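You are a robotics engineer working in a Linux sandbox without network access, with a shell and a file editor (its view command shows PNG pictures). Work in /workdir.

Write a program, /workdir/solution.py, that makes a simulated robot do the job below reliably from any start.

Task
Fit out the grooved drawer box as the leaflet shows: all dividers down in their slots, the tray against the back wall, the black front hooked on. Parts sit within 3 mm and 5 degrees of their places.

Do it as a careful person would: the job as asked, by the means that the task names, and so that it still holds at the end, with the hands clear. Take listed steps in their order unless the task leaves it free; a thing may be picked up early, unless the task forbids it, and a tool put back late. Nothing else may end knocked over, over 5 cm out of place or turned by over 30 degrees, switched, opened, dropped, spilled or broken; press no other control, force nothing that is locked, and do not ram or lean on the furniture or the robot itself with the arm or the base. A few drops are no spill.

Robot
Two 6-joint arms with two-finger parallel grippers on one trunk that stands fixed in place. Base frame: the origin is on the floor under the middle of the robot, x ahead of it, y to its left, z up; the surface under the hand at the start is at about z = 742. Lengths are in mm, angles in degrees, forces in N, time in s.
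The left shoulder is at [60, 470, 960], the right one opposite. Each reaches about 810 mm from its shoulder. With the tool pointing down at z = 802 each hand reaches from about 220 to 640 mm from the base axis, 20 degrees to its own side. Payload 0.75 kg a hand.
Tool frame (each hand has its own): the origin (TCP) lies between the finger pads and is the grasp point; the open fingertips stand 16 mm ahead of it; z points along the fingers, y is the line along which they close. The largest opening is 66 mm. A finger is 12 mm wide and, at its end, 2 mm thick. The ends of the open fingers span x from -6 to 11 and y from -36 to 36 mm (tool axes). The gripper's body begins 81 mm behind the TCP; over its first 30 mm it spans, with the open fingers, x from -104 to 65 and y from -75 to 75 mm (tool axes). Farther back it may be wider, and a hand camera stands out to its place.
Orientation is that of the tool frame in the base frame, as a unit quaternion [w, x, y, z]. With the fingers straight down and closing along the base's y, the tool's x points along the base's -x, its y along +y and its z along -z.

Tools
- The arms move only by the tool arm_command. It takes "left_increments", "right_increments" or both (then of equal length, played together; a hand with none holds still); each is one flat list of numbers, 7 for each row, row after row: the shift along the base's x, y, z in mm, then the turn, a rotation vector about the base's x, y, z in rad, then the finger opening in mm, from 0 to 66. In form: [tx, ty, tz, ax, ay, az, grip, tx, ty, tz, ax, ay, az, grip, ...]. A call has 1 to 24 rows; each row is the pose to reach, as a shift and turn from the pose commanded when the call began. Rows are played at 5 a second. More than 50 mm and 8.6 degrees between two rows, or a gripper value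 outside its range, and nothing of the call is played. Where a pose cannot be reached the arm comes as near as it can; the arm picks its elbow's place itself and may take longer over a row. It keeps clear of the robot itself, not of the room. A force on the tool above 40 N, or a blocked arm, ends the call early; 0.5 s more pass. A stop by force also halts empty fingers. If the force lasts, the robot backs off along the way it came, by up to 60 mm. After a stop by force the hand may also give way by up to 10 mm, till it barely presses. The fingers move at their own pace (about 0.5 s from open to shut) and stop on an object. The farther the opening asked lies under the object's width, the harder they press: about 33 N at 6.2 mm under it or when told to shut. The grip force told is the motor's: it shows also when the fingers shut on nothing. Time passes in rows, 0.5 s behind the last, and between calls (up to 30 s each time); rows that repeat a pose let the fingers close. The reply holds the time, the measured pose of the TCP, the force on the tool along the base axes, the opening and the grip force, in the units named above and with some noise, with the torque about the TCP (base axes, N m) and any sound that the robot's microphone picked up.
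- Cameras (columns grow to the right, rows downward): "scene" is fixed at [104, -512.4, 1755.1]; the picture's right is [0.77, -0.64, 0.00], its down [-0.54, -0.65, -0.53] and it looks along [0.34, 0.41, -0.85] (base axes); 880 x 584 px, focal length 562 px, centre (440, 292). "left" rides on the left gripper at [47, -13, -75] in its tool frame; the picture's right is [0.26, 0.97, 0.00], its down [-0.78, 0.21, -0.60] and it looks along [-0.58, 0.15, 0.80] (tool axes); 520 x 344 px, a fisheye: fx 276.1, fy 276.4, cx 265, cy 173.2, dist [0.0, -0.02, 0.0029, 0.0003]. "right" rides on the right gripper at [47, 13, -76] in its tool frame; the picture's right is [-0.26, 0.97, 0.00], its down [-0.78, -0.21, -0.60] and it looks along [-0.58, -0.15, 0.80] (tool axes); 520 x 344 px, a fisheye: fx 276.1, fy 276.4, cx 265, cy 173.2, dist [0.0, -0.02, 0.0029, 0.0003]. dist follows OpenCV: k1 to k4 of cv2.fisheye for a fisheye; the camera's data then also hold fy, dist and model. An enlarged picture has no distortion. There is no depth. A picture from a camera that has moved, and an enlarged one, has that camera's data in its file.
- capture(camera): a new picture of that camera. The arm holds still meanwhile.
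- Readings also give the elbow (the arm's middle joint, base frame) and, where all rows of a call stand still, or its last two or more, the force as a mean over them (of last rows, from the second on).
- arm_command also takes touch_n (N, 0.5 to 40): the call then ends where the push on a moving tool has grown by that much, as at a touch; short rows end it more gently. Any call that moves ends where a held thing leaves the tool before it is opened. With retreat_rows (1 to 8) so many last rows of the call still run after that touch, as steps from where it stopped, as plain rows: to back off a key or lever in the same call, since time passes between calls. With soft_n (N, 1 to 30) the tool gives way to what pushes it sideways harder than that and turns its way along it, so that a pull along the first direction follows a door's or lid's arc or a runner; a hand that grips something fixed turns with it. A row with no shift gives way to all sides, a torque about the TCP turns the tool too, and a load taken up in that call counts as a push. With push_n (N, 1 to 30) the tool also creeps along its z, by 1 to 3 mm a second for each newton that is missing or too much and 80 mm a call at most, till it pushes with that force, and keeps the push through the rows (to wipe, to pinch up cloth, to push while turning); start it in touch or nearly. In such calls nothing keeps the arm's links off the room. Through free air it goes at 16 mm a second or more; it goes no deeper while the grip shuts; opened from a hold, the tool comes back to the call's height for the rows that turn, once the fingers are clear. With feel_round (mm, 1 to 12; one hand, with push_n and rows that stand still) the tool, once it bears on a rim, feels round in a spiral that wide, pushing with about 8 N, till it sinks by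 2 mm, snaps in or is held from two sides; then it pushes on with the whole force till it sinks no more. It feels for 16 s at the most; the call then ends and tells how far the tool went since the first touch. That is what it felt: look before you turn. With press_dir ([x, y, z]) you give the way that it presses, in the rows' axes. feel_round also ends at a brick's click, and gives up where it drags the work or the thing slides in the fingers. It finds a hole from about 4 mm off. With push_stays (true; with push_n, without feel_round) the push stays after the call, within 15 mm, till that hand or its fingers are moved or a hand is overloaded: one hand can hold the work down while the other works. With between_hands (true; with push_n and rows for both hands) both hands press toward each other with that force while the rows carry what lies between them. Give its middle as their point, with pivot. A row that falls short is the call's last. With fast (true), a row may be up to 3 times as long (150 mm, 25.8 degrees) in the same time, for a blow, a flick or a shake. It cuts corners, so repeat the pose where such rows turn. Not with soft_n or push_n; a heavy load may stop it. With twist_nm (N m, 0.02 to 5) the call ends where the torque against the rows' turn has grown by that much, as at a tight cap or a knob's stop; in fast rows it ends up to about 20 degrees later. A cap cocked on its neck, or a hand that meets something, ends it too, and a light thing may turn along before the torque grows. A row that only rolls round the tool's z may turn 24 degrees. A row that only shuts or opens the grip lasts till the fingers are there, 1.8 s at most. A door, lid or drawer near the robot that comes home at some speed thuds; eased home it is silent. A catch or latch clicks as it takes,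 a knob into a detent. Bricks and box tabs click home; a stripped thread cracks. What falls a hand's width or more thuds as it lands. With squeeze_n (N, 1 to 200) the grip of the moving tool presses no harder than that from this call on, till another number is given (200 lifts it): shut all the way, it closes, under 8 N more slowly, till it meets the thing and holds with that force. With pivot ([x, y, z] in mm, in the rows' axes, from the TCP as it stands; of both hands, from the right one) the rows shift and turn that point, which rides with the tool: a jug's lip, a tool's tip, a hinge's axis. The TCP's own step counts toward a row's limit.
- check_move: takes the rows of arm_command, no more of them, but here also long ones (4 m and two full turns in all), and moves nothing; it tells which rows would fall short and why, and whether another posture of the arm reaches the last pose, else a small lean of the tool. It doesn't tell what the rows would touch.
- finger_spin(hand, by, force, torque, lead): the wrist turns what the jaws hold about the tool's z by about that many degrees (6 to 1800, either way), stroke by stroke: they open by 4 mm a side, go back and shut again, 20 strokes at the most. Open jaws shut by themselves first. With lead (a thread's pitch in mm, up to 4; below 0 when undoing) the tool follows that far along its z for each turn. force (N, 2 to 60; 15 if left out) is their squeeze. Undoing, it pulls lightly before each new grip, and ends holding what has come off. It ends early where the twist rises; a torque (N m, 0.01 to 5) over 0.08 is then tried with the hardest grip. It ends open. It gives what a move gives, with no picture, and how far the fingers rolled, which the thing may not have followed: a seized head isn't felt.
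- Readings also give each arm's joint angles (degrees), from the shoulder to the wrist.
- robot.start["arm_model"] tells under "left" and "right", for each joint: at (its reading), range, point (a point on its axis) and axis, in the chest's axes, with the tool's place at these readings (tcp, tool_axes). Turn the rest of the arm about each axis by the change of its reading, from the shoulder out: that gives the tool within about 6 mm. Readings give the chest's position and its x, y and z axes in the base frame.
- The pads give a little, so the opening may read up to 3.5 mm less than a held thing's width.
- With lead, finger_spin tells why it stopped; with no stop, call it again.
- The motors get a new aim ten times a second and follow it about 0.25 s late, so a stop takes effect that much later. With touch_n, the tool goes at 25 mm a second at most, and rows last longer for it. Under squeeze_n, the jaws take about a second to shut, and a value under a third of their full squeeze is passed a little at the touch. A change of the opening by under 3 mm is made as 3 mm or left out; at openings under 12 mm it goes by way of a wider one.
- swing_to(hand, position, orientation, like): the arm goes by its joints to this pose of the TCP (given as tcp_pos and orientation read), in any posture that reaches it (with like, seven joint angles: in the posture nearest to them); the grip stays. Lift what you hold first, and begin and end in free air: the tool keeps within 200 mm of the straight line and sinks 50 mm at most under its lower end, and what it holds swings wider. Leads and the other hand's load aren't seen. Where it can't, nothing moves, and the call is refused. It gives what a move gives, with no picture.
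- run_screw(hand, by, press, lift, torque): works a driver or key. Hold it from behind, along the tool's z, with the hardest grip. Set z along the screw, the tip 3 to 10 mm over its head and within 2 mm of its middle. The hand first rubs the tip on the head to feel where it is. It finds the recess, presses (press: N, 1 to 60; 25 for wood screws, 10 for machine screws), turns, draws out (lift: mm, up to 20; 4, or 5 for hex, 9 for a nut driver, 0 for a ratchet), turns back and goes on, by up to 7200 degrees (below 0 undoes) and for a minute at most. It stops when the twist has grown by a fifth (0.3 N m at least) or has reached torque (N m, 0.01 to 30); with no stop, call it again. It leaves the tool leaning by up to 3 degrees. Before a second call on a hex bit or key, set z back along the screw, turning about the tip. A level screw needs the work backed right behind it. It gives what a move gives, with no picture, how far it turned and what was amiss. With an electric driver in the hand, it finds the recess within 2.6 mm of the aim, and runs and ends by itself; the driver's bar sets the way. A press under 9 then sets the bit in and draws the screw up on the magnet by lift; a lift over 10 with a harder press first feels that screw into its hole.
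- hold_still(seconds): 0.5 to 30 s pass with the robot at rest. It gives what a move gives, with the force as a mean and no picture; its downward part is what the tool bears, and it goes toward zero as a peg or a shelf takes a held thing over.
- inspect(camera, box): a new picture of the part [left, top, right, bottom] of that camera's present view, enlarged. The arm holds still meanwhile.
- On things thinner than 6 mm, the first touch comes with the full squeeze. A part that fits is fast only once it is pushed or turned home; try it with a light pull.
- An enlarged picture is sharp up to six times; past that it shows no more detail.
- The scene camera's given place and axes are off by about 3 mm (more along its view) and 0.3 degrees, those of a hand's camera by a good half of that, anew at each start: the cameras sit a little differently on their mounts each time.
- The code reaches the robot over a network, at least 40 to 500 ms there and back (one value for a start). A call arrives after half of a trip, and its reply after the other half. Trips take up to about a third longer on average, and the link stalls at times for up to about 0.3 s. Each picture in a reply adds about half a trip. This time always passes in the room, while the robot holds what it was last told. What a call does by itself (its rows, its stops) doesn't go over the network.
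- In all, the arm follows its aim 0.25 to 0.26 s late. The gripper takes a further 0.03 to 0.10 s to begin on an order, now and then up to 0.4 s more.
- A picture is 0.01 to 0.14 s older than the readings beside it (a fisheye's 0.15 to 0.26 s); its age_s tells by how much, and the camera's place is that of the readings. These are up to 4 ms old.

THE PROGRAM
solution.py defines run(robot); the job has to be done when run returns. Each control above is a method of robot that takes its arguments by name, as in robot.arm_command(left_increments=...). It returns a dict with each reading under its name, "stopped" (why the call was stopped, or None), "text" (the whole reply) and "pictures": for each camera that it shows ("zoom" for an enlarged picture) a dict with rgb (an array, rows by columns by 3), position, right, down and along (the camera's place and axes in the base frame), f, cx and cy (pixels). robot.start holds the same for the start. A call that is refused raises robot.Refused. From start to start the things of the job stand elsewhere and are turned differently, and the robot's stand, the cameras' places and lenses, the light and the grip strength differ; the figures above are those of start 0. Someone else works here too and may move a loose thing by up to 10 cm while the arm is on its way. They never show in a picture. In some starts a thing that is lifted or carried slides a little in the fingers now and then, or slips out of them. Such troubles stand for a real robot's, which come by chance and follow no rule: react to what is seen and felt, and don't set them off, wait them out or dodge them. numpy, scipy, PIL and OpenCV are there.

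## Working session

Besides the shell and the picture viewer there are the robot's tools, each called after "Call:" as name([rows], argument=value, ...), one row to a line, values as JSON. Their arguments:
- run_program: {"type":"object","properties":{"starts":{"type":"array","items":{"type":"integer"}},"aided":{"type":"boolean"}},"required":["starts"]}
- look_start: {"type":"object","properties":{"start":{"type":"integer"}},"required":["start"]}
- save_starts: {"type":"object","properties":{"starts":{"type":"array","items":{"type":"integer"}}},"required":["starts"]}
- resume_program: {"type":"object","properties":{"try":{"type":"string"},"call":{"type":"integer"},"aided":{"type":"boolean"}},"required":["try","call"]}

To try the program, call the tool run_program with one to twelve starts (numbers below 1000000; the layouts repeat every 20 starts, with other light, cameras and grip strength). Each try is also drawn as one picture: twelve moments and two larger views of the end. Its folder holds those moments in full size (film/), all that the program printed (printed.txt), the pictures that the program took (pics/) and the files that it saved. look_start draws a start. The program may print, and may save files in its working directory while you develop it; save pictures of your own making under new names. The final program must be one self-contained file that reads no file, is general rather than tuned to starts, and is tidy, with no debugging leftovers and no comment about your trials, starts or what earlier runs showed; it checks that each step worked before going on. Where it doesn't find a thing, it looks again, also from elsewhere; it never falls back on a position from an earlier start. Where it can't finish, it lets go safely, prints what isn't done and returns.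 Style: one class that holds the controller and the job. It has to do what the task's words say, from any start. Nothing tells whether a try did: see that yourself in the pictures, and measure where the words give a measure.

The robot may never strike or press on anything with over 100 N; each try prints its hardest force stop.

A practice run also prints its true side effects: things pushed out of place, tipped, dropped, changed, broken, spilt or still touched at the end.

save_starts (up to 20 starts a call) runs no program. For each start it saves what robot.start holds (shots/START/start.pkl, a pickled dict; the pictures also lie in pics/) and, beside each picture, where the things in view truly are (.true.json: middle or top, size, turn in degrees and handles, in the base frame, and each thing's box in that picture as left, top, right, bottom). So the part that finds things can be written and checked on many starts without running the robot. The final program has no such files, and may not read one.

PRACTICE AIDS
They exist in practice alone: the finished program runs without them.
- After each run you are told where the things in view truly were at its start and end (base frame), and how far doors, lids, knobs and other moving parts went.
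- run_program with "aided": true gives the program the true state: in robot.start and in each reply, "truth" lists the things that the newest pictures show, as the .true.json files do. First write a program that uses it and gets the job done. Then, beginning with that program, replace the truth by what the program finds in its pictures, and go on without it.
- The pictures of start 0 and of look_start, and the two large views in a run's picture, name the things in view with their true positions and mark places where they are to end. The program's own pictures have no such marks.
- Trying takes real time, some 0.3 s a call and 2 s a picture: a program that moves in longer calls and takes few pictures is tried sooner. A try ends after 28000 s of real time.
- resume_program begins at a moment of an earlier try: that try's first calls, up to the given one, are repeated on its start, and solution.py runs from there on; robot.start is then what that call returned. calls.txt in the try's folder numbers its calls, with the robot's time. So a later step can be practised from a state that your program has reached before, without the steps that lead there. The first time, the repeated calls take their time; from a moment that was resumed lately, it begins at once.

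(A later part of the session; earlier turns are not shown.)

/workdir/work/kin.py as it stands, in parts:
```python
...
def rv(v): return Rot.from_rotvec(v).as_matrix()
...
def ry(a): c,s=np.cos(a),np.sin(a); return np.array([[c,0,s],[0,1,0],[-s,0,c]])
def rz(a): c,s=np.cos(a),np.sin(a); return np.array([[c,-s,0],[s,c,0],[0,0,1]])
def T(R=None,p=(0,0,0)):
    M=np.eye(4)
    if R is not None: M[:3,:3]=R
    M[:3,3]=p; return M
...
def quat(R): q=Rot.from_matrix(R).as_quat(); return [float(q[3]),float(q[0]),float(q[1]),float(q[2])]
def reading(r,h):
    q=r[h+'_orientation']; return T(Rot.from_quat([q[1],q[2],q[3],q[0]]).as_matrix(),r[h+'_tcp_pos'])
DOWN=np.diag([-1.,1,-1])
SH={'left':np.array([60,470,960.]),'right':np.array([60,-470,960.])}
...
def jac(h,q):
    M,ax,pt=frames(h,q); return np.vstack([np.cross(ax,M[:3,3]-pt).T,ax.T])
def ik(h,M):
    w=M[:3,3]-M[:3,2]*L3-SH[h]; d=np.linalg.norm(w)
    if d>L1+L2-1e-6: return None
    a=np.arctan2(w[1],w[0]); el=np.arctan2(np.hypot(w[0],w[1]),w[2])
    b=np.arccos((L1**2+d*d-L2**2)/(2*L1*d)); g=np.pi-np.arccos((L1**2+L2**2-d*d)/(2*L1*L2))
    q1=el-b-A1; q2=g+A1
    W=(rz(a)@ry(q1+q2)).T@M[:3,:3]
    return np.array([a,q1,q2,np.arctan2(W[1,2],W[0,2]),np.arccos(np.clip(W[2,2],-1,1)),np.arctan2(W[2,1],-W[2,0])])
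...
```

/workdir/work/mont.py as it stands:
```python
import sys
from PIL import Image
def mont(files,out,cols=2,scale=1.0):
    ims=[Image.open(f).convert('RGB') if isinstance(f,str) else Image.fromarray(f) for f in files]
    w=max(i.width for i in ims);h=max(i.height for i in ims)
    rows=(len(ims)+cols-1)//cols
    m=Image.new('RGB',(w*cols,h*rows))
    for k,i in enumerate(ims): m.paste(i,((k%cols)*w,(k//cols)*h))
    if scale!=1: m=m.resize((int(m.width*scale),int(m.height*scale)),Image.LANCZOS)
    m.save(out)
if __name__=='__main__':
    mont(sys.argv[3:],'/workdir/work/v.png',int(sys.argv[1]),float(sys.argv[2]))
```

```bash
cd /workdir; cat > work/a1.py <<'EOF'
import pickle,sys,numpy as np
from kin import *
np.set_printoptions(precision=2,suppress=True,linewidth=200,floatmode='fixed',sign=' ')
log=pickle.load(open(sys.argv[1],'rb'))
for cmd,r,tag in log[:int(sys.argv[2])]:
    M=reading(r,'left'); qc=ik('left',cmd); q=ik('left',M)
    if tag=='swing': q0=qc; print(np.degrees(q0))
    tau=jac('left',q).T@np.r_[np.array(r['left_ft_force'])/1000,r['left_ft_torque']]
    print(tag[:4],np.degrees(qc-q0),np.degrees(q-q0),tau,(M[:3,3]-cmd[:3,3]).round(1))
EOF
cd work; python3 a1.py ../runs/004_start2/log.pkl 64
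```

```text
[-23.55  18.74  95.91   0.00  65.34 -23.55]
swin [ 0.00  0.00  0.00  0.00  0.00  0.00] [ 0.11  0.19  0.03 -0.04  0.13 -0.22] [-0.05 -1.18 -1.20 -0.07 -0.15 -0.03] [-0.50  1.00 -1.60]
stil [ 0.00  0.00  0.00  0.00  0.00  0.00] [ 0.12  0.25  0.05 -0.09  0.16 -0.19] [-0.00 -1.71 -1.45 -0.00 -0.02  0.02] [-0.80  1.00 -2.10]
ramp [ 0.30  0.21 -0.30  0.30  0.30  0.30] [ 0.13  0.62  0.12  0.41  0.43  0.07] [-0.13  0.23  2.13 -0.05  1.41 -0.01] [-3.40  0.50 -5.00]
ramp [ 0.60  0.42 -0.60  0.60  0.60  0.60] [ 0.56  0.63  0.07  0.42  0.45  0.39] [-0.28  0.01  2.03 -0.09  1.56 -0.01] [-3.60  0.60 -4.70]
ramp [ 0.90  0.63 -0.90  0.90  0.90  0.90] [ 0.76  0.88 -0.11  0.67  0.72  0.48] [-0.17  0.47  3.23 -0.22  1.87 -0.06] [-4.50  0.00 -5.60]
ramp [ 1.20  0.84 -1.20  1.20  1.20  1.20] [ 1.10  1.01 -0.33  1.05  1.21  1.12] [ 0.06  0.77  3.52 -0.11  1.93 -0.05] [-5.20  0.80 -5.30]
ramp [ 0.90  0.63 -0.90  0.90  0.90  0.90] [ 0.96  1.12 -0.40  1.16  1.21  1.05] [ 0.26  0.34  2.57  0.20  1.69  0.03] [-3.60  2.90 -5.90]
ramp [ 0.60  0.42 -0.60  0.60  0.60  0.60] [ 0.59  1.16 -0.50  1.01  0.97  0.40] [-0.18 -0.02 -0.32  0.07 -0.06  0.05] [-2.00  2.20 -5.90]
ramp [ 0.30  0.21 -0.30  0.30  0.30  0.30] [ 0.46  1.17 -0.05  0.43  0.30  0.16] [ 0.05 -0.58 -2.66  0.13 -1.41  0.01] [-1.70  2.50 -8.30]
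ramp [ 0.00  0.00  0.00  0.00 -0.00  0.00] [ 0.08  1.13  0.05  0.43  0.24  0.13] [ 0.55 -0.12 -2.81  0.35 -1.78  0.03] [-1.40  2.70 -8.60]
ramp [-0.30 -0.21  0.30 -0.30 -0.30 -0.30] [-0.14  1.10  0.32 -0.26 -0.02 -0.25] [ 0.14 -0.30 -2.93  0.16 -1.71  0.04] [-1.80  2.20 -9.70]
ramp [-0.60 -0.42  0.60 -0.60 -0.60 -0.60] [-0.47  1.09  0.69 -0.62 -0.52 -0.54] [ 0.26 -0.22 -3.51  0.22 -2.15  0.02] [ -1.90   1.80 -11.60]
ramp [-0.90 -0.63  0.90 -0.90 -0.90 -0.90] [-0.73  1.06  0.82 -0.79 -0.57 -0.49] [-0.02 -0.06 -3.67  0.09 -2.31  0.05] [ -1.70   2.50 -12.10]
ramp [-1.20 -0.84  1.20 -1.20 -1.20 -1.20] [-1.30  0.73  1.31 -0.76 -0.84 -1.42] [ 0.11  0.11 -3.55  0.19 -2.34  0.10] [ -3.10   2.10 -12.10]
ramp [-0.90 -0.63  0.90 -0.90 -0.90 -0.90] [-1.01  0.67  1.40 -0.82 -1.02 -1.22] [-0.15  0.37 -1.88  0.00 -1.25  0.02] [ -3.80   1.10 -11.90]
ramp [-0.60 -0.42  0.60 -0.60 -0.60 -0.60] [-0.64  0.66  1.35 -0.76 -1.06 -0.53] [-0.03  0.56 -1.35  0.06 -1.31  0.00] [ -3.90   0.90 -11.50]
ramp [-0.30 -0.21  0.30 -0.30 -0.30 -0.30] [-0.47  0.66  1.32 -0.45 -0.78 -0.50] [ 0.31  1.36  0.49  0.07 -0.46 -0.04] [ -5.40   0.50 -11.20]
ramp [ 0.00  0.00  0.00  0.00 -0.00  0.00] [-0.22  0.64  0.98 -0.15 -0.18 -0.49] [-0.20  1.09  2.83 -0.21  1.29 -0.04] [-6.10  0.40 -9.30]
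rand [ 0.13 -0.13  0.64  0.10 -0.54  0.36] [-0.17  0.65  0.97  0.12 -0.45 -0.11] [-0.52 -0.64 -2.38 -0.35 -1.15 -0.08] [-3.70 -0.70 -7.30]
stil [ 0.13 -0.13  0.64  0.10 -0.54  0.36] [-0.16  0.65  1.02  0.12 -0.50 -0.10] [-0.02 -0.63 -2.17 -0.14 -1.04 -0.08] [-3.80 -0.60 -7.50]
rand [ 1.30  0.95 -0.70 -1.27 -0.62  0.04] [ 1.08  1.04  0.39 -0.85 -0.50 -0.16] [ 0.07  0.61  3.35  0.19  2.04  0.06] [-6.40  2.20 -5.80]
rand [-2.33 -0.22 -1.25 -0.73 -0.54 -0.32] [-2.64  1.05 -0.32 -0.73 -0.41 -0.50] [-0.18  1.79  1.31 -0.16 -0.09 -0.03] [ -7.40   0.90 -14.00]
rand [ 0.41  1.04 -0.13  1.37 -0.67  0.35] [ 0.40  1.20 -0.20  1.00 -0.50  0.42] [-0.17 -1.86 -1.32 -0.19 -0.09 -0.06] [-0.90 -1.00 -0.90]
stil [ 0.41  1.04 -0.13  1.37 -0.67  0.35] [ 0.36  1.21 -0.10  1.12 -0.55  0.22] [-0.14 -1.61 -1.37 -0.19 -0.23 -0.05] [-1.20 -0.80 -1.40]
rand [ 0.90  0.09 -0.74 -0.92 -0.46  0.22] [ 0.71  1.27 -0.55 -0.80  0.10  0.13] [-0.16  1.05  1.15  0.02  0.47  0.03] [-4.40  0.70 -9.70]
rand [-1.01 -0.21 -0.16  0.54  0.21  0.36] [-1.00  1.18 -0.08  0.45 -0.05  0.07] [-0.09 -0.06 -3.53 -0.14 -2.47 -0.05] [ -1.10   0.20 -10.70]
rand [-0.65 -0.13  0.78  1.49 -1.26  1.51] [-0.84  1.19  0.36  1.37 -0.65  1.32] [-0.10 -0.60 -3.18 -0.12 -1.74 -0.04] [-1.80 -1.10 -7.80]
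stil [-0.65 -0.13  0.78  1.49 -1.26  1.51] [-0.81  1.16  0.43  1.37 -0.69  1.35] [-0.25 -0.47 -2.49 -0.20 -1.36 -0.07] [-1.90 -0.80 -7.90]
rand [ 1.35  0.78  0.26 -0.31  1.46  1.96] [ 1.01  1.20  0.41 -0.09  1.33  1.62] [-0.14 -0.83 -0.26 -0.00  0.01 -0.03] [-1.50 -1.30 -3.70]
rand [ 1.80  1.32  0.36 -1.21 -0.00  0.66] [ 1.47  1.65  0.42 -1.02  0.15  0.88] [ 0.02 -1.03 -0.36  0.17  0.38  0.08] [-2.00 -1.20 -2.70]
rand [-1.29  0.40  0.43  0.70 -1.18 -0.66] [-1.41  1.66  0.44  0.39 -0.93 -0.55] [-0.24  0.08 -2.18 -0.17 -1.47 -0.03] [-3.00 -0.60 -9.40]
stil [-1.29  0.40  0.43  0.70 -1.18 -0.66] [-1.41  1.61  0.50  0.56 -1.00 -0.74] [ 0.21  0.28 -0.54  0.00 -0.57 -0.03] [-2.80 -0.10 -9.30]
[-52.42  41.82  54.48  14.14  73.49 -55.24]
swin [ 0.00  0.00  0.00  0.00  0.00  0.00] [-0.08  0.41  0.87 -0.56 -0.03  0.35] [ 0.60  2.46  4.80 -0.43  3.23 -0.02] [-4.30  1.30 -9.60]
stil [ 0.00  0.00  0.00  0.00  0.00  0.00] [-0.03  0.42  0.86 -0.20 -0.13  0.19] [ 1.23  2.16  4.54 -0.15  3.16 -0.02] [-2.80  2.00 -9.30]
ramp [ 0.30  0.21 -0.30  0.30  0.30  0.30] [ 0.23  0.91  0.04 -0.13  0.51  0.21] [ 0.79  1.68  4.42 -0.31  3.31 -0.06] [-3.20  0.80 -9.50]
ramp [ 0.60  0.42 -0.60  0.60  0.60  0.60] [ 0.58  0.94  0.03  0.06  0.54  0.40] [ 0.08 -0.89 -0.37 -0.05  0.14 -0.09] [-3.20  0.90 -9.30]
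ramp [ 0.90  0.63 -0.90  0.90  0.90  0.90] [ 0.76  1.17 -0.20  0.64  0.90  0.62] [ 0.38  1.88  4.45 -0.47  3.25 -0.03] [-3.70  1.00 -9.70]
ramp [ 1.20  0.84 -1.20  1.20  1.20  1.20] [ 1.01  1.54 -0.92  0.99  1.71  1.07] [ 0.43  1.49  4.33 -0.40  3.35 -0.02] [-4.00  1.00 -9.10]
ramp [ 0.90  0.63 -0.90  0.90  0.90  0.90] [ 0.97  1.49 -0.80  1.08  1.20  0.82] [ 0.30 -0.58  0.06  0.12  0.37  0.01] [-0.30  2.50 -9.20]
ramp [ 0.60  0.42 -0.60  0.60  0.60  0.60] [ 0.79  1.59 -0.75  0.70  1.11  0.69] [ 0.04 -2.03 -2.72  0.49 -1.49  0.06] [  0.50   3.20 -11.10]
ramp [ 0.30  0.21 -0.30  0.30  0.30  0.30] [ 0.48  1.50  0.36  0.44  0.11  0.53] [-0.28 -0.93 -2.72  0.26 -2.13  0.05] [ -0.20   3.90 -16.60]
ramp [ 0.00 -0.00 -0.00 -0.00  0.00  0.00] [-0.03  1.49  0.57  0.24 -0.15 -0.12] [-0.75 -0.56 -3.12  0.15 -2.65  0.04] [ -1.50   2.60 -18.00]
ramp [-0.30 -0.21  0.30 -0.30 -0.30 -0.30] [-0.35  1.57  0.70 -0.06 -0.19 -0.40] [-1.03 -1.25 -4.60  0.20 -3.64  0.02] [ -1.90   2.90 -20.10]
ramp [-0.60 -0.42  0.60 -0.60 -0.60 -0.60] [-0.52  1.55  0.85 -0.38 -0.33 -0.42] [-0.31  0.22 -2.57  0.21 -2.54  0.05] [ -1.00   3.90 -21.20]
ramp [-0.90 -0.63  0.90 -0.90 -0.90 -0.90] [-0.79  1.56  0.77 -0.85 -0.31 -0.45] [ 0.07  1.33 -0.54  0.10 -1.25  0.05] [ -0.90   3.70 -21.50]
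ramp [-1.20 -0.84  1.20 -1.20 -1.20 -1.20] [-1.19  1.40  1.19 -0.94 -0.91 -0.93] [-0.74 -0.56 -4.23  0.22 -3.62  0.05] [ -0.90   2.90 -22.50]
ramp [-0.90 -0.63  0.90 -0.90 -0.90 -0.90] [-0.98  1.33  1.51 -1.00 -1.27 -1.01] [-1.14 -0.23 -3.45 -0.00 -3.18  0.01] [ -2.70   1.60 -23.10]
ramp [-0.60 -0.42  0.60 -0.60 -0.60 -0.60] [-0.77  1.20  1.67 -0.84 -1.08 -0.70] [-0.44  1.39 -0.39 -0.31 -1.07 -0.07] [ -4.50   1.70 -22.40]
ramp [-0.30 -0.21  0.30 -0.30 -0.30 -0.30] [-0.28  1.25  1.52 -0.85 -0.59 -0.14] [ 0.59  2.74  2.01 -0.18  0.44 -0.06] [ -4.50   3.20 -22.00]
ramp [ 0.00 -0.00 -0.00 -0.00  0.00  0.00] [-0.02  1.15  1.12 -0.46 -0.32  0.12] [ 0.47  2.66  3.04 -0.35  1.48 -0.08] [ -4.10   2.40 -18.20]
rand [-0.44 -1.17  1.74 -0.50  0.33 -0.26] [-0.41  1.15  1.75 -0.38  0.52 -0.14] [-0.67 -0.69 -5.00  0.33 -4.31  0.04] [ -1.10   2.60 -23.20]
stil [-0.44 -1.17  1.74 -0.50  0.33 -0.26] [-0.43  0.98  2.04 -0.37  0.41 -0.19] [-0.65 -0.42 -3.90  0.17 -3.45  0.00] [ -1.60   3.00 -23.10]
rand [ 1.58  1.32  0.63 -2.20  0.05  0.68] [ 1.78  1.73  1.86 -2.12 -0.04  0.57] [ 0.60  1.57  4.27 -0.12  3.39  0.04] [ -1.70   5.60 -10.90]
rand [ 1.00 -0.62  1.82 -1.32 -0.66  0.94] [ 1.18  1.75  1.75 -1.85 -0.56  1.01] [-0.69 -0.71 -4.40  0.02 -3.74 -0.04] [ -1.60   2.00 -23.70]
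rand [ 0.05  2.00  0.19 -0.63 -0.38 -1.09] [ 0.13  2.59  0.66 -0.85 -0.49 -0.58] [ 1.13  1.31  4.20 -0.08  3.26  0.01] [-1.40  1.90 -8.70]
stil [ 0.05  2.00  0.19 -0.63 -0.38 -1.09] [ 0.13  2.70  0.47 -0.78 -0.29 -0.68] [ 1.01  1.57  4.31 -0.18  3.23  0.01] [-1.20  2.00 -8.70]
rand [-1.28  0.63  0.58  1.29 -0.75  1.69] [-1.13  2.90  0.27  0.81 -0.21  1.75] [-0.49 -0.65 -4.33  0.09 -3.70 -0.07] [ -1.80   2.60 -21.80]
rand [-0.29  1.57 -0.43 -0.74  0.25  1.03] [-0.20  2.67  0.74 -0.79 -0.22  1.28] [ 0.28  2.07  2.68 -0.09  1.41  0.04] [ -2.30   4.00 -17.50]
rand [ 0.16 -0.59 -1.34 -1.40  0.50  0.99] [ 0.08  1.80 -0.42 -1.30  0.26  1.03] [ 0.14  2.56  0.79 -0.02 -0.63 -0.01] [ -3.10   3.20 -29.30]
stil [ 0.16 -0.59 -1.34 -1.40  0.50  0.99] [ 0.13  1.80 -0.51 -1.37  0.26  0.99] [ 0.06  3.59  1.64 -0.10 -0.31  0.04] [ -2.70   3.10 -28.80]
rand [-0.16 -1.07  0.87 -1.28 -0.71  0.62] [-0.08  1.04  1.31 -1.31 -0.98  0.52] [-0.69 -0.10 -3.78  0.09 -3.55  0.02] [ -1.00   2.50 -23.70]
rand [-2.25  0.39 -0.58  0.11 -0.08  0.20] [-2.49  0.89  0.63 -0.35 -0.36  0.02] [ 0.43  1.55  3.28 -0.26  2.33  0.00] [ -5.60   1.00 -12.30]
rand [ 0.69 -0.76  1.42  0.73  0.84  1.16] [ 0.89  0.99  1.86  0.35  0.49  1.00] [-0.33 -0.14 -3.70  0.02 -3.57 -0.07] [ -0.90   2.30 -20.00]
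stil [ 0.69 -0.76  1.42  0.73  0.84  1.16] [ 0.79  0.96  1.93  0.26  0.51  1.15] [-0.70 -0.39 -3.94 -0.00 -3.64 -0.05] [ -2.10   1.70 -20.20]
```

```bash
cd /workdir; cat > work/cam.py <<'EOF'
import numpy as np, cv2, json
from PIL import Image
def load(png):
    d=json.load(open(png[:-4]+'.json')); d={k:(np.array(v) if isinstance(v,list) else v) for k,v in d.items()}
    d['rgb']=np.array(Image.open(png).convert('RGB')); return d
def proj(p,X):
    R=np.array([p['right'],p['down'],p['along']]); c=(np.asarray(X,float)-p['position'])@R.T
    if 'dist' in p:
        r=np.hypot(c[...,0],c[...,1]); th=np.arctan2(r,c[...,2]); k=p['dist']; t2=th*th
        s=th*(1+t2*(k[0]+t2*(k[1]+t2*(k[2]+t2*k[3]))))/np.maximum(r,1e-9)
        return np.stack([p['f']*c[...,0]*s+p['cx'],p['fy']*c[...,1]*s+p['cy']],-1)
    return np.stack([p['f']*c[...,0]/c[...,2]+p['cx'],p['f']*c[...,1]/c[...,2]+p['cy']],-1)
def rect(p,o,ex,ey,xr,yr,res):
    xs=np.arange(xr[0],xr[1],res); ys=np.arange(yr[1],yr[0],-res)
    X=np.asarray(o)+xs[None,:,None]*np.asarray(ex)+ys[:,None,None]*np.asarray(ey)
    uv=proj(p,X).astype(np.float32)-0.5
    return cv2.remap(p['rgb'],uv[...,0],uv[...,1],cv2.INTER_CUBIC)
def grid(im,xr,yr,res,step=10):
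    im=im.copy()
    for x in np.arange(np.ceil(xr[0]/step)*step,xr[1],step):
        u=int(round((x-xr[0])/res)); cv2.line(im,(u,0),(u,6),(0,255,255),1); cv2.putText(im,str(int(x)),(u-8,17),0,0.33,(0,255,255),1)
    for y in np.arange(np.ceil(yr[0]/step)*step,yr[1],step):
        v=int(round((yr[1]-y)/res)); cv2.line(im,(0,v),(6,v),(0,255,255),1); cv2.putText(im,str(int(y)),(8,v+4),0,0.33,(0,255,255),1)
    return im
EOF
cat > solution.py <<'EOF'
import numpy as np, pickle, sys
sys.path.insert(0,'/workdir/work')
from kin import *
from cam import *
def look(h,eye,target,roll=0):
    # tool pose with the camera near eye, looking at target
    z=np.array(target,float)-eye; z/=np.linalg.norm(z)
    a=np.array([-0.40,0.14 if h=='left' else -0.14,0.9]); a/=np.linalg.norm(a)
    best=None
    R0=Rot.align_vectors([z],[a])[0].as_matrix()
    for ang in range(0,360,10):
        R=rv(z*np.radians(ang))@R0
        M=T(R,eye-R@np.array([47,-13 if h=='left' else 13,-75])); q=ik(h,M)
        if q is None or np.degrees(q[1])>68 or abs(np.degrees(q[4]))>120: continue
        c=abs(q[3])+0.5*abs(q[5])
        if best is None or c<best[0]: best=(c,M)
    return best[1] if best else None
def run(robot):
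    tr={}
    for t in robot.start['truth']: tr.setdefault(t['name'],[]).append(t)
    robot.swing_to(hand='right',position=[130,-200,1000],orientation=quat(rz(1.3)@DOWN))
    robot.swing_to(hand='left',position=[300,700,1000],orientation=quat(rz(0.7)@DOWN))
    p=robot.capture(camera='scene')['pictures']['scene']
    def zoom(X,half):
        u=proj(p,X); hh=half*p['f']/np.linalg.norm(X-p['position'])
        robot.inspect(camera='scene',box=[int(u[0]-hh),int(u[1]-hh*.66),int(u[0]+hh),int(u[1]+hh*.66)])
    def fr(n): t=tr[n][0]; return np.array(t['centre']),rz(np.radians(t['yaw']))
    c,R=fr('grooved drawer box')
    zoom(c,240)
    for a in (-1,1):
        for b in (-1,1): zoom(c+R@[a*100,b*60,30],130)
    zoom(fr('top tray')[0],130); zoom(fr('hook-on drawer front')[0],160); zoom(fr('tray divider')[0],110); zoom(fr('cross divider')[0],220)
    def hand(h,eye,tg,half=90):
        M=look(h,np.array(eye,float),tg)
        if M is None: print('no',h,eye); return
        try: robot.swing_to(hand=h,position=list(M[:3,3]),orientation=quat(M[:3,:3]))
        except robot.Refused as e: print(e); return
        robot.hold_still(seconds=0.6)
        q=robot.capture(camera=h)['pictures'][h]; u=proj(q,tg)
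        robot.inspect(camera=h,box=[int(u[0]-half),max(0,int(u[1]-half)),int(u[0]+half),int(u[1]+half)])
    rc,RR=fr('cross divider')
    hand('left',rc+RR@[0,300,170],rc+RR@[0,80,0])
    hand('left',rc+RR@[0,0,260],rc+RR@[0,20,0],130)
    hand('left',rc+RR@[0,100,220],rc+RR@[0,0,0],110)
    robot.swing_to(hand='left',position=[300,700,1000],orientation=quat(rz(0.7)@DOWN))
    fc,FR=fr('hook-on drawer front')
    hand('right',fc+[-30,0,260],fc+[0,0,40],130)
    hand('right',fc+[-30,200,220],fc,130)
    hand('right',fc+[-250,0,130],fc+[0,0,20],70)
    hand('right',c+[-50,0,330],c,150)
EOF
```

```text
(no output)
```

Call:
run_program(starts=[3], aided=true)

```text
start 3: the program ran to its end; ended at 38 s after 41 calls; force stops 0; side effects: none; picture: runs/005_start3/film.png
truly, at the start (base frame, mm): grooved drawer box middle [491.0, -2.0, 784.0], turned -173.0 degrees; long divider middle [493.0, 236.0, 769.0], turned 9.0 degrees; cross divider middle [481.0, 320.0, 769.0], turned 9.0 degrees; short divider middle [468.0, 403.0, 769.0], turned 9.0 degrees; long divider middle [487.0, 278.0, 769.0], turned 9.0 degrees; cross divider middle [474.0, 361.0, 769.0], turned 9.0 degrees; short divider middle [462.0, 444.0, 769.0], turned 9.0 degrees; top tray middle [558.0, -384.0, 755.0], turned -93.0 degrees; tray divider middle [354.0, -406.0, 761.0], turned -6.0 degrees; tray divider middle [349.0, -450.0, 761.0], turned -6.0 degrees; hook-on drawer front middle [457.0, -274.0, 805.0], turned -90.0 degrees; divider holder middle [477.0, 340.0, 751.0], turned -81.0 degrees; front holder middle [457.0, -275.0, 754.0], turned -90.0 degrees
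truly, at the end (base frame, mm): grooved drawer box middle [491.0, -2.0, 784.0], turned -173.0 degrees; long divider middle [493.0, 236.0, 769.0], turned 9.0 degrees; cross divider middle [481.0, 320.0, 769.0], turned 9.0 degrees; short divider middle [468.0, 403.0, 769.0], turned 9.0 degrees; long divider middle [487.0, 278.0, 769.0], turned 9.0 degrees; cross divider middle [474.0, 361.0, 769.0], turned 9.0 degrees; short divider middle [462.0, 444.0, 769.0], turned 9.0 degrees; top tray middle [558.0, -384.0, 755.0], turned -93.0 degrees; tray divider middle [354.0, -406.0, 761.0], turned -6.0 degrees; tray divider middle [349.0, -450.0, 761.0], turned -6.0 degrees; hook-on drawer front middle [457.0, -274.0, 805.0], turned -90.0 degrees; front holder middle [457.0, -275.0, 754.0], turned -90.0 degrees; drawer leaflet middle [818.0, -72.0, 873.0], turned -98.0 degrees; divider holder middle [477.0, 340.0, 751.0], turned -81.0 degrees
```

```bash
cd /workdir; d=$(ls -d runs/*_start3|tail -1); cat $d/printed.txt; ls $d/pics/*.png | xargs -n1 basename | tr '\n' ' '; cd $d/pics; python3 /workdir/work/mont.py 3 1 $(ls *zoom.png | tail -n +10)
```

```text
000_left.png 000_right.png 000_scene.png 003_scene.png 004_zoom.png 005_zoom.png 006_zoom.png 007_zoom.png 008_zoom.png 009_zoom.png 010_zoom.png 011_zoom.png 012_zoom.png 016_left.png 017_zoom.png 021_left.png 022_zoom.png 025_left.png 026_zoom.png 031_right.png 032_zoom.png 036_right.png 037_zoom.png 041_right.png 042_zoom.png 045_right.png 047_zoom.png 
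```

View /workdir/work/v.png

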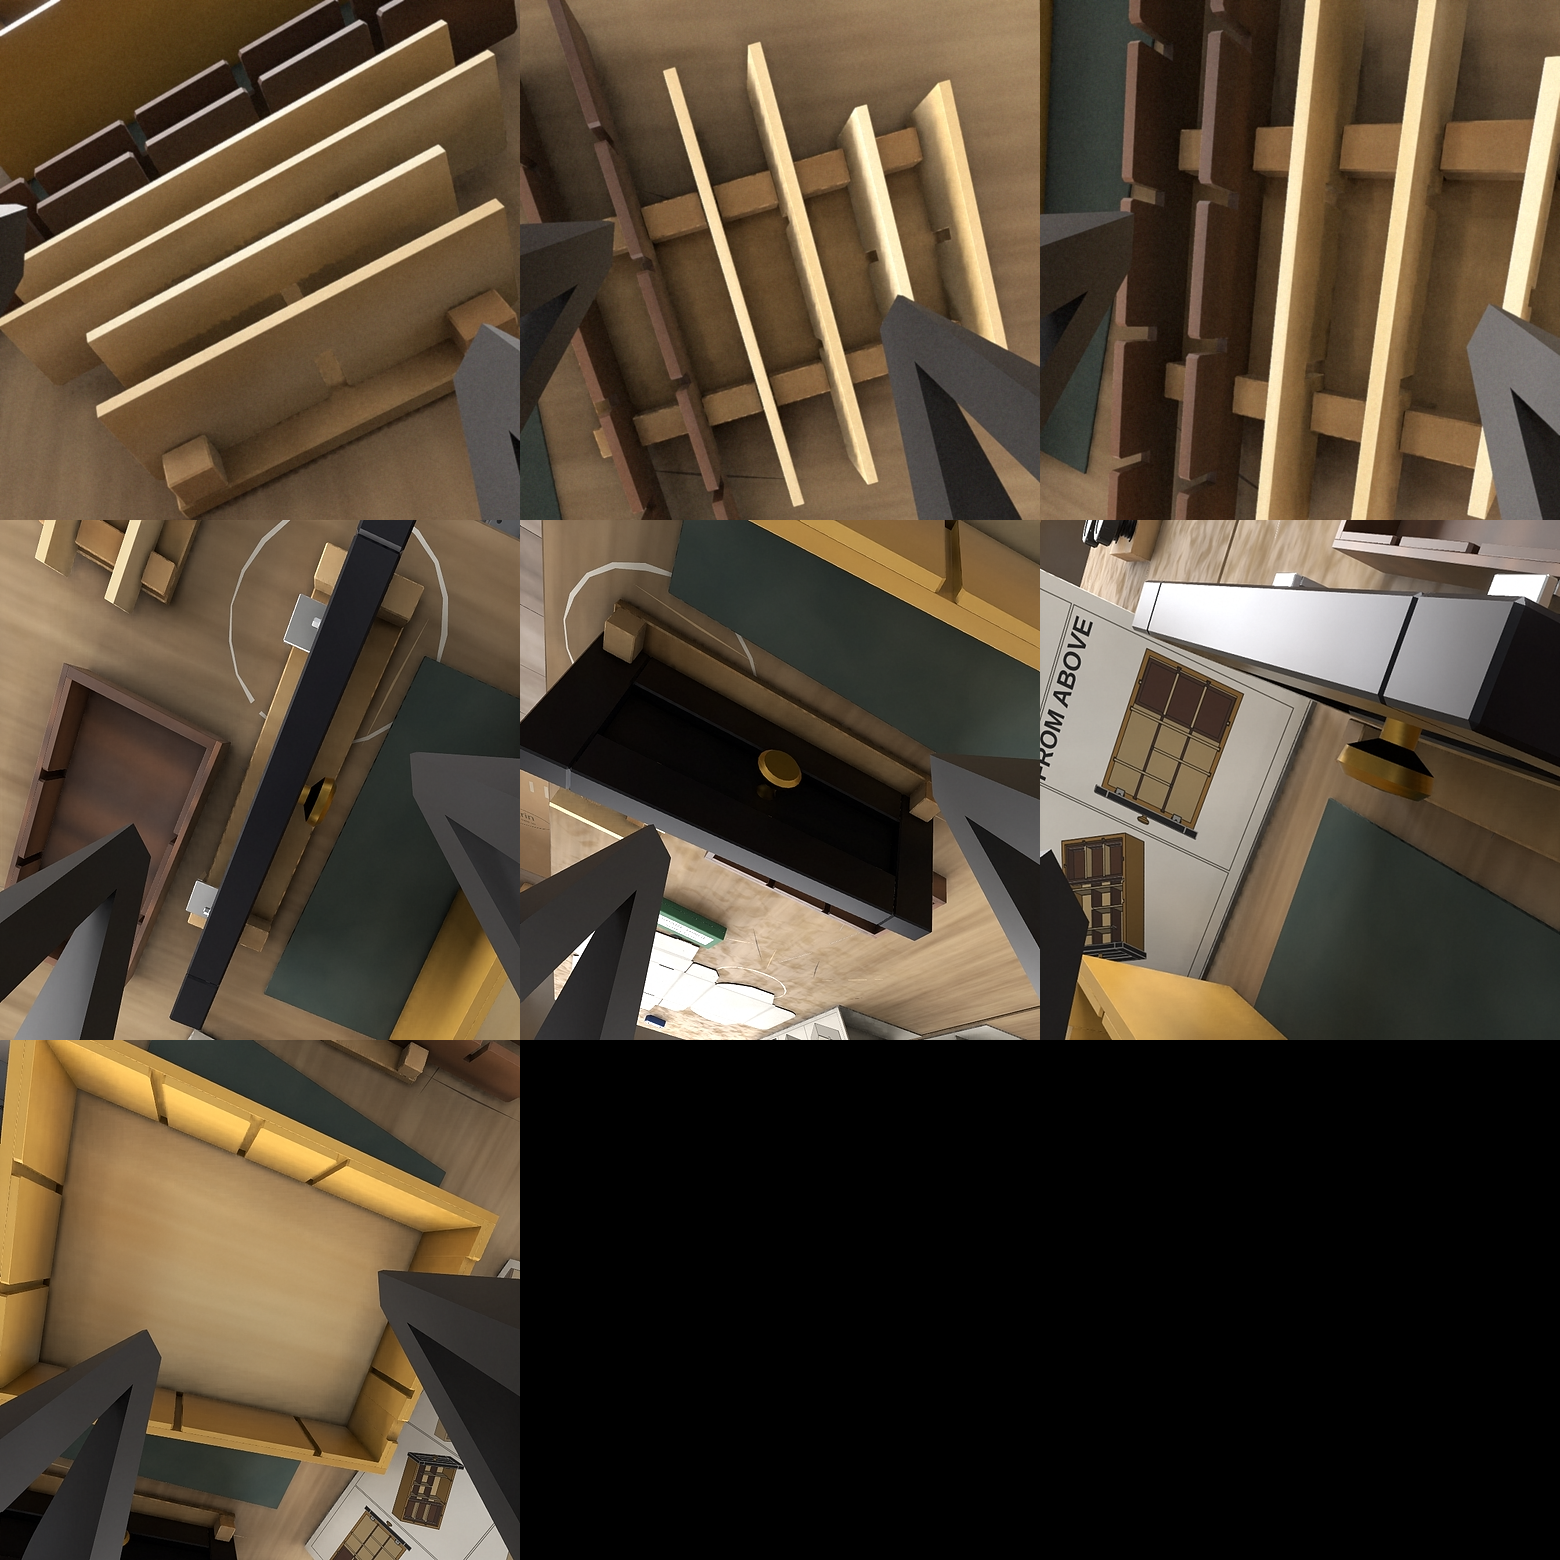

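```bash
cd /workdir/work; cat > g1.py <<'EOF'
from cam import *; from kin import *; from mont import mont
D='/workdir/runs/005_start3/pics/'
R=rz(np.radians(-173)); c=np.array([491,-2,827.])
ims=[]
for k,(a,b) in zip((6,8,5,7),((-1,1),(1,1),(-1,-1),(1,-1))):
    p=load(D+f'{k:03d}_zoom.png')
    xr=(-190,10) if a<0 else (-10,190); yr=(0,135) if b>0 else (-135,0)
    ims.append(grid(rect(p,c,R[:,0],R[:,1],xr,yr,0.25),xr,yr,0.25))
mont(ims,'v.png',2)
EOF
python3 g1.py
```

```text
(no output)
```

View /workdir/work/v.png

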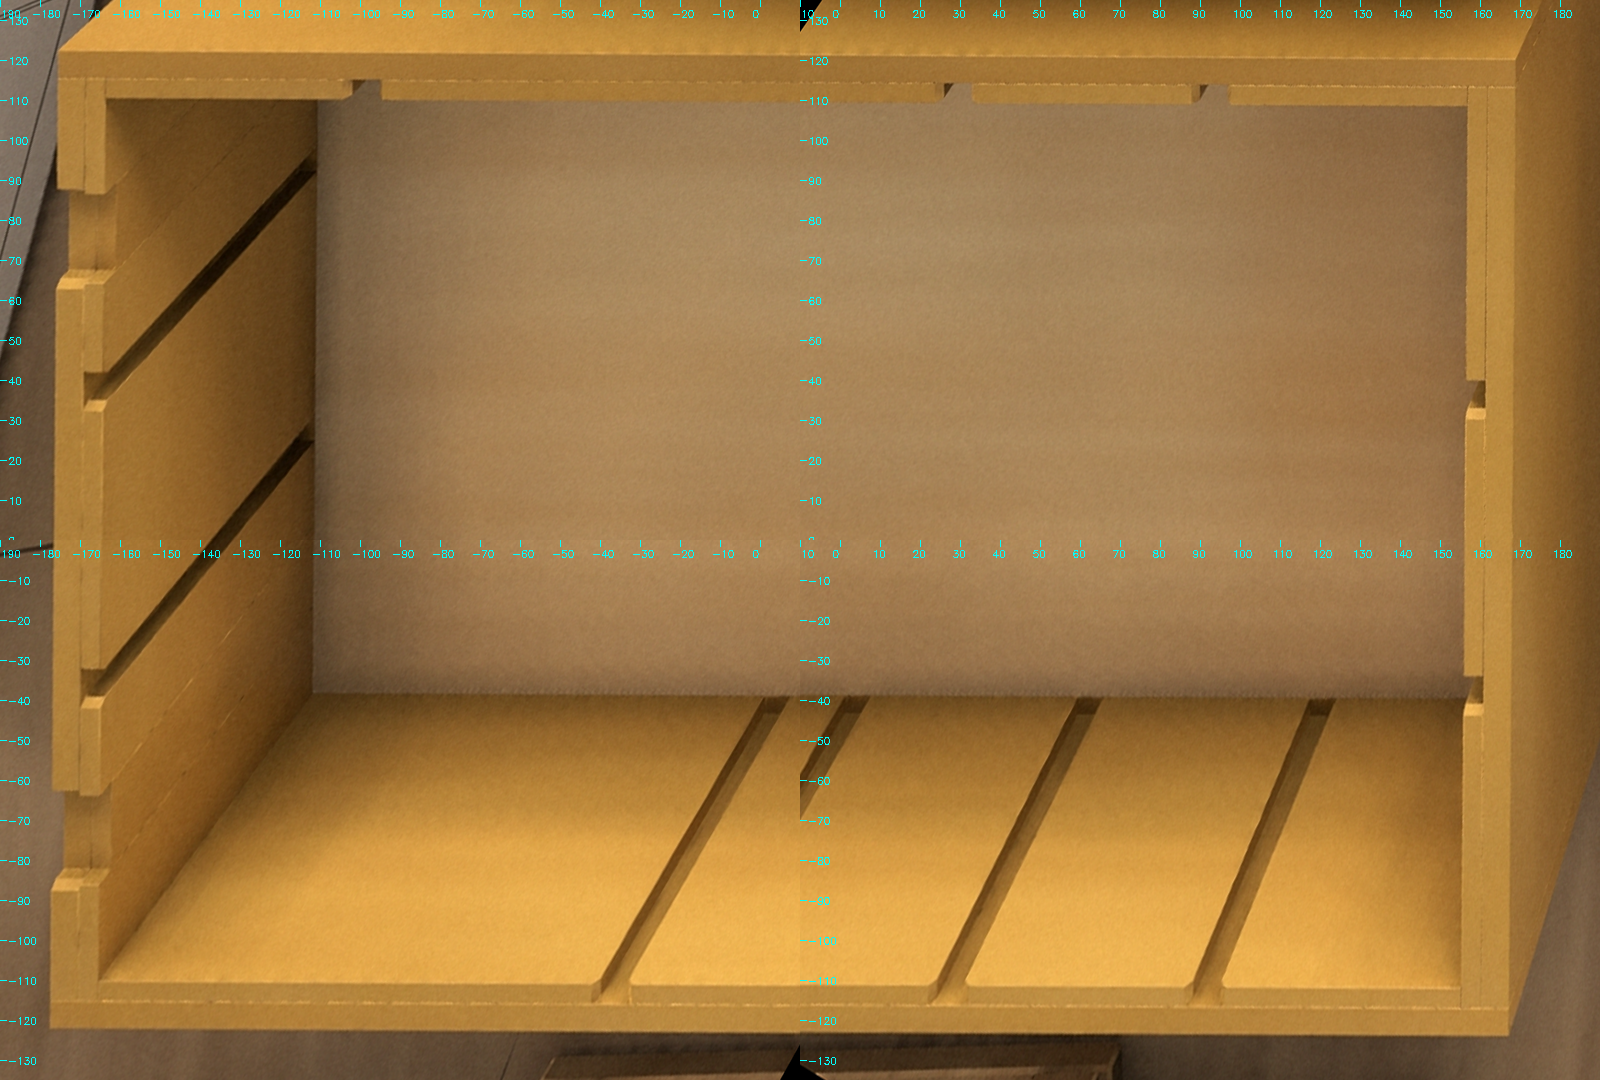

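```bash
cd /workdir/work; cat > reach.py <<'EOF'
import json,numpy as np
from kin import *
def layout(s):
    t=json.load(open(f'/workdir/shots/{s}/pics/000_scene.true.json'))['things']; d={}
    for x in t: d.setdefault(x['name'],[]).append(T(rz(np.radians(x['yaw'])),x['centre']))
    return d
def ok(h,M):
    w=M[:3,3]-M[:3,2]*L3-SH[h]
    if np.linalg.norm(w)>597: return False
    q=np.degrees(ik(h,M))
    return q[1]<69 and q[4]<124 and abs(q[3])<172
def G(s,z,th,y=0): return T(ry(th)@DOWN,[s,y,z])
def best(h,poses,smax,z,y=0,thmax=60):
    for th in range(0,thmax+1,5):
        for a in np.arange(0,smax+1,10):
            for st in (1,-1):
                for ss in (1,-1):
                    g=G(a*ss,z,np.radians(th*st),y)
                    if all(ok(h,P@g) and ok(h,T(None,[0,0,50])@P@g) for P in poses): return f'{th:2d}/{int(a):2d}'
    return ' --- '
if __name__=='__main__':
  for s in range(20):
    d=layout(s); B=d['grooved drawer box'][0]; out=[]
    slots=[('L',T(None,[0,36.7,-15]),70,16,0),('L',T(None,[0,-36.7,-15]),70,16,0),('C',T(rz(np.pi/2),[32,0,-15]),70,16,0),('C',T(rz(np.pi/2),[96,0,-15]),70,16,0),('S',T(rz(np.pi/2),[-96,40,-15]),40,16,0),('S',T(rz(np.pi/2),[-32,-40,-15]),40,16,0),('T',T(rz(np.pi/2),[54,0,21]),30,10,0),('t',T(None,[105,36,25]),20,10,0),('t',T(None,[105,-36,25]),20,10,0),('F',T(rz(np.pi/2),[-181,0,15]),30,50,0)]
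    for n,P,sm,z,y in slots:
        out.append(n+' '+best('left',[B@P],sm,z)+'|'+best('right',[B@P],sm,z))
    print(f'{s:2d}',' '.join(out))
  for s in range(20):
    d=layout(s); out=[]
    for n,h,sm,z in (('long divider','left',70,16),('cross divider','left',70,16),('short divider','left',40,16),('tray divider','right',20,10)):
        for P in d.get(n,[]): out.append(n[0]+' '+best(h,[P],sm,z))
    P=d['top tray'][0]
    for e in (-1,1): out.append('T '+best('right',[P@T(rz(np.pi/2),[e*51,0,0])],0,10))
    out.append('F '+best('right',[d['hook-on drawer front'][0]@T(rz(np.pi/2))],0,50))
    print(f'{s:2d}',' '.join(out))
EOF
python3 reach.py
```

```text
 0 L 25/60| 5/60 L  0/70| 0/ 0 C 35/70| 0/10 C  --- | 0/ 0 S  5/30| ---  S  0/40| 0/40 T  --- | 0/ 0 t  --- | 0/ 0 t 50/20| 0/ 0 F  0/ 0| --- 
 1 L  0/ 0| 0/70 L  --- | 5/70 C  0/10| ---  C  0/ 0| ---  S  0/30| 0/ 0 S 10/40| ---  T  0/10| ---  t  0/ 0|50/20 t  --- | ---  F 35/30| 0/ 0
 2 L 45/70| ---  L 25/70| 0/20 C  --- | 0/40 C  --- | 0/10 S  --- |35/30 S  --- | 0/30 T  --- | 0/30 t  --- | ---  t  --- | 0/ 0 F  0/20|50/30
 3 L 30/70| 0/30 L  0/30|10/70 C  0/40| 0/40 C  0/ 0| 0/ 0 S  --- | ---  S  5/30|40/40 T  0/30| 0/20 t 20/10| 0/ 0 t  0/ 0| 0/10 F  --- | --- 
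 4 L  0/60|20/60 L  0/10| ---  C  0/ 0| 5/70 C  0/ 0| 0/50 S  --- |35/40 S 10/40|45/40 T  0/ 0|15/30 t  0/ 0| 5/20 t  0/ 0| ---  F  --- | --- 
 5 L 35/70| 0/ 0 L  0/30| 0/10 C  0/40| 0/ 0 C  0/ 0| 0/ 0 S 55/40| 0/40 S  5/30| 0/40 T  0/30| 0/ 0 t 25/10| 0/ 0 t  0/ 0| 0/ 0 F  --- | --- 
 6 L 25/60| 5/60 L  0/70| 0/ 0 C 35/70| 0/10 C  --- | 0/ 0 S  5/30| ---  S  0/40| 0/40 T  --- | 0/ 0 t  --- | 0/ 0 t 50/20| 0/ 0 F  0/ 0| --- 
 7 L  --- | 0/ 0 L  --- | 0/ 0 C 20/70| 0/ 0 C 10/70| 0/ 0 S  --- | 0/ 0 S 30/40| 0/ 0 T 30/20| 0/ 0 t  --- | 0/ 0 t  --- | 0/ 0 F  --- |60/30
 8 L 20/60| 0/20 L  --- | 0/40 C  0/70| ---  C  0/50| ---  S 20/30| 0/ 0 S 30/40| 0/30 T 10/30| ---  t 15/10|35/10 t  --- |40/20 F  --- | 0/ 0
 9 L 10/60| 0/20 L  0/30| 0/ 0 C 20/70| 0/ 0 C  --- | 0/ 0 S  0/ 0|40/40 S  0/ 0| 0/ 0 T  --- | 0/ 0 t  --- | 0/ 0 t 35/20| 0/ 0 F  0/ 0| --- 
10 L  0/ 0|30/70 L  0/10| 0/60 C  0/ 0|20/60 C  0/60| ---  S  0/ 0| 5/30 S  0/ 0| 0/20 T  0/20|40/30 t  5/20| ---  t 30/10|45/20 F  0/ 0| 0/ 0
11 L 40/70| 0/ 0 L 20/70| 0/ 0 C  --- | 0/ 0 C  --- | 0/ 0 S 30/30| 5/40 S  --- | 0/ 0 T  --- | 0/ 0 t  --- | 0/ 0 t  --- | 0/ 0 F  0/ 0|35/20
12 L  --- |15/60 L  --- |20/60 C  0/60| ---  C  0/60| ---  S  5/40| 5/40 S 25/30| ---  T 10/30| ---  t  --- | ---  t  --- | ---  F 35/30| 0/ 0
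13 L  0/60|20/60 L  0/ 0|50/70 C  0/ 0|30/60 C  0/ 0| 0/70 S 30/30| ---  S  0/ 0| ---  T  0/ 0|30/30 t  0/ 0| 5/10 t  0/ 0|30/10 F  --- | --- 
14 L 15/70| 0/ 0 L  --- | 0/ 0 C 20/70| 0/ 0 C 40/70| 0/50 S  0/10| 0/ 0 S 25/40| 0/ 0 T 40/30| 0/ 0 t  --- |20/10 t  --- | 5/10 F  0/30| 0/ 0
15 L  --- | 0/ 0 L  --- | 0/10 C 30/60| 0/ 0 C 15/70| 0/ 0 S  --- |35/40 S 50/40|10/40 T 35/30| 0/ 0 t  --- | 0/ 0 t  --- | 0/ 0 F  --- | --- 
16 L  5/70| 0/50 L  0/30| ---  C  0/30| 0/50 C  0/ 0| 0/20 S  --- |25/30 S 15/40|30/30 T  0/10| 5/30 t  0/ 0| 0/ 0 t  0/ 0|40/20 F  --- | --- 
17 L  5/70|20/20 L  5/70| 0/ 0 C  --- | 0/ 0 C  --- | 0/ 0 S  0/ 0| 0/40 S  --- | 0/ 0 T  --- | 0/ 0 t 60/20| ---  t 60/20| 0/ 0 F  0/ 0|10/20
18 L 15/70| 0/ 0 L  0/ 0| 0/70 C  0/10| 0/ 0 C  0/ 0| 0/ 0 S 30/40|25/40 S  0/10|20/40 T  0/ 0| 0/ 0 t  5/10| 0/ 0 t  0/ 0| 0/ 0 F  --- | --- 
19 L  5/70| 5/70 L  0/10| ---  C  0/20| 5/60 C  0/ 0| 0/30 S  --- | ---  S  5/40|45/40 T  0/ 0|10/30 t  0/ 0| 0/ 0 t  0/ 0|30/20 F  --- | --- 
 0 l  0/ 0 l  0/ 0 c  0/ 0 c  0/ 0 s  0/ 0 s  0/ 0 t  0/ 0 t  0/ 0 T  0/ 0 T  0/ 0 F  0/ 0
 1 l  0/ 0 l  0/ 0 c  0/ 0 c  0/ 0 s  0/ 0 s  0/ 0 t  0/ 0 t  0/ 0 T  0/ 0 T  0/ 0 F  0/ 0
 2 l  0/ 0 l  0/ 0 c  0/ 0 c  0/ 0 s  0/ 0 s  0/ 0 t  0/ 0 t  0/ 0 T  5/ 0 T  0/ 0 F  0/ 0
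 3 l  0/ 0 l  0/ 0 c  0/ 0 c  0/ 0 s  0/ 0 s  0/ 0 t  0/ 0 t  0/ 0 T  0/ 0 T  0/ 0 F  0/ 0
 4 l  0/ 0 l  0/ 0 c  0/ 0 c  0/ 0 s  0/ 0 s  0/ 0 t  0/ 0 t  0/ 0 T  0/ 0 T  0/ 0 F  0/ 0
 5 l  0/ 0 l  0/ 0 c  0/ 0 c  0/ 0 s  0/ 0 s  0/ 0 t  0/ 0 t  0/ 0 T  0/ 0 T  0/ 0 F  0/ 0
 6 l  0/ 0 l  0/ 0 c  0/ 0 c  0/ 0 s  0/ 0 s  0/ 0 t  0/ 0 t  0/ 0 T  0/ 0 T  0/ 0 F  0/ 0
 7 l  0/ 0 l  0/ 0 c  0/ 0 c  0/ 0 s  0/ 0 s  0/ 0 t  0/ 0 t  0/ 0 T  0/ 0 T  0/ 0 F  0/ 0
 8 l  0/ 0 l  0/ 0 c  0/ 0 c  0/ 0 s  0/ 0 s  0/ 0 t  0/ 0 t  0/ 0 T  5/ 0 T  0/ 0 F  0/ 0
 9 l  0/ 0 l  0/ 0 c  0/ 0 c  0/ 0 s  0/ 0 s  0/ 0 t  0/ 0 t  0/ 0 T  0/ 0 T  0/ 0 F  0/ 0
10 l  0/ 0 l  0/ 0 c  0/ 0 c  0/ 0 s  0/ 0 s  0/ 0 t  0/ 0 t  0/ 0 T  0/ 0 T  0/ 0 F  0/ 0
11 l  0/ 0 l  0/ 0 c  0/ 0 c  0/ 0 s  0/ 0 s  0/ 0 t  0/ 0 t  0/ 0 T  0/ 0 T  0/ 0 F  0/ 0
12 l  0/ 0 l  0/ 0 c  0/ 0 c  0/ 0 s  0/ 0 s  0/ 0 t  0/ 0 t  0/ 0 T  0/ 0 T  0/ 0 F  0/ 0
13 l  0/ 0 l  0/ 0 c  0/ 0 c  0/ 0 s  0/ 0 s  0/ 0 t  0/ 0 t  0/ 0 T  0/ 0 T  0/ 0 F  0/ 0
14 l  0/ 0 l  0/ 0 c  0/ 0 c  0/ 0 s  0/ 0 s  0/ 0 t  0/ 0 t  0/ 0 T  0/ 0 T  0/ 0 F  0/ 0
15 l  0/20 l  0/ 0 c  0/ 0 c  0/ 0 s  0/ 0 s  0/ 0 t  0/ 0 t  0/ 0 T  0/ 0 T  0/ 0 F  0/ 0
16 l  0/ 0 l  0/ 0 c  0/ 0 c  0/ 0 s  0/ 0 s  0/ 0 t  0/ 0 t  0/ 0 T  0/ 0 T  0/ 0 F  0/ 0
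17 l  0/ 0 l  0/ 0 c  0/ 0 c  0/ 0 s  0/ 0 s  0/ 0 t  0/ 0 t  0/ 0 T  0/ 0 T  0/ 0 F  0/ 0
18 l  0/ 0 l  0/ 0 c  0/ 0 c  0/ 0 s  0/ 0 s  0/ 0 t  0/ 0 t  0/ 0 T  0/ 0 T  0/ 0 F  0/ 0
19 l  0/ 0 l  0/ 0 c  0/ 0 c  0/ 0 s  0/ 0 s  0/ 0 t  0/ 0 t  0/ 0 T  0/ 0 T  0/ 0 F  0/ 0
```

```bash
cd /workdir/work; cat > g2.py <<'EOF'
from cam import *; from kin import *; from mont import mont
ims=[]
for s in range(20):
    p=load(f'/workdir/shots/{s}/pics/000_scene.png')
    xr=(-620,620); yr=(120,920); res=3.2
    im=rect(p,[0,0,741],[0,-1,0],[1,0,0],xr,yr,res)
    for x in (200,300,400,600): v=int((yr[1]-x)/res); im[v,::4]=(0,255,255)
    im[::4,int(620/res)]=(0,255,255)
    cv2.putText(im,str(s),(5,20),0,0.7,(255,255,255),2)
    ims.append(im)
mont(ims,'v.png',4)
EOF
python3 g2.py
```

```text
(no output)
```

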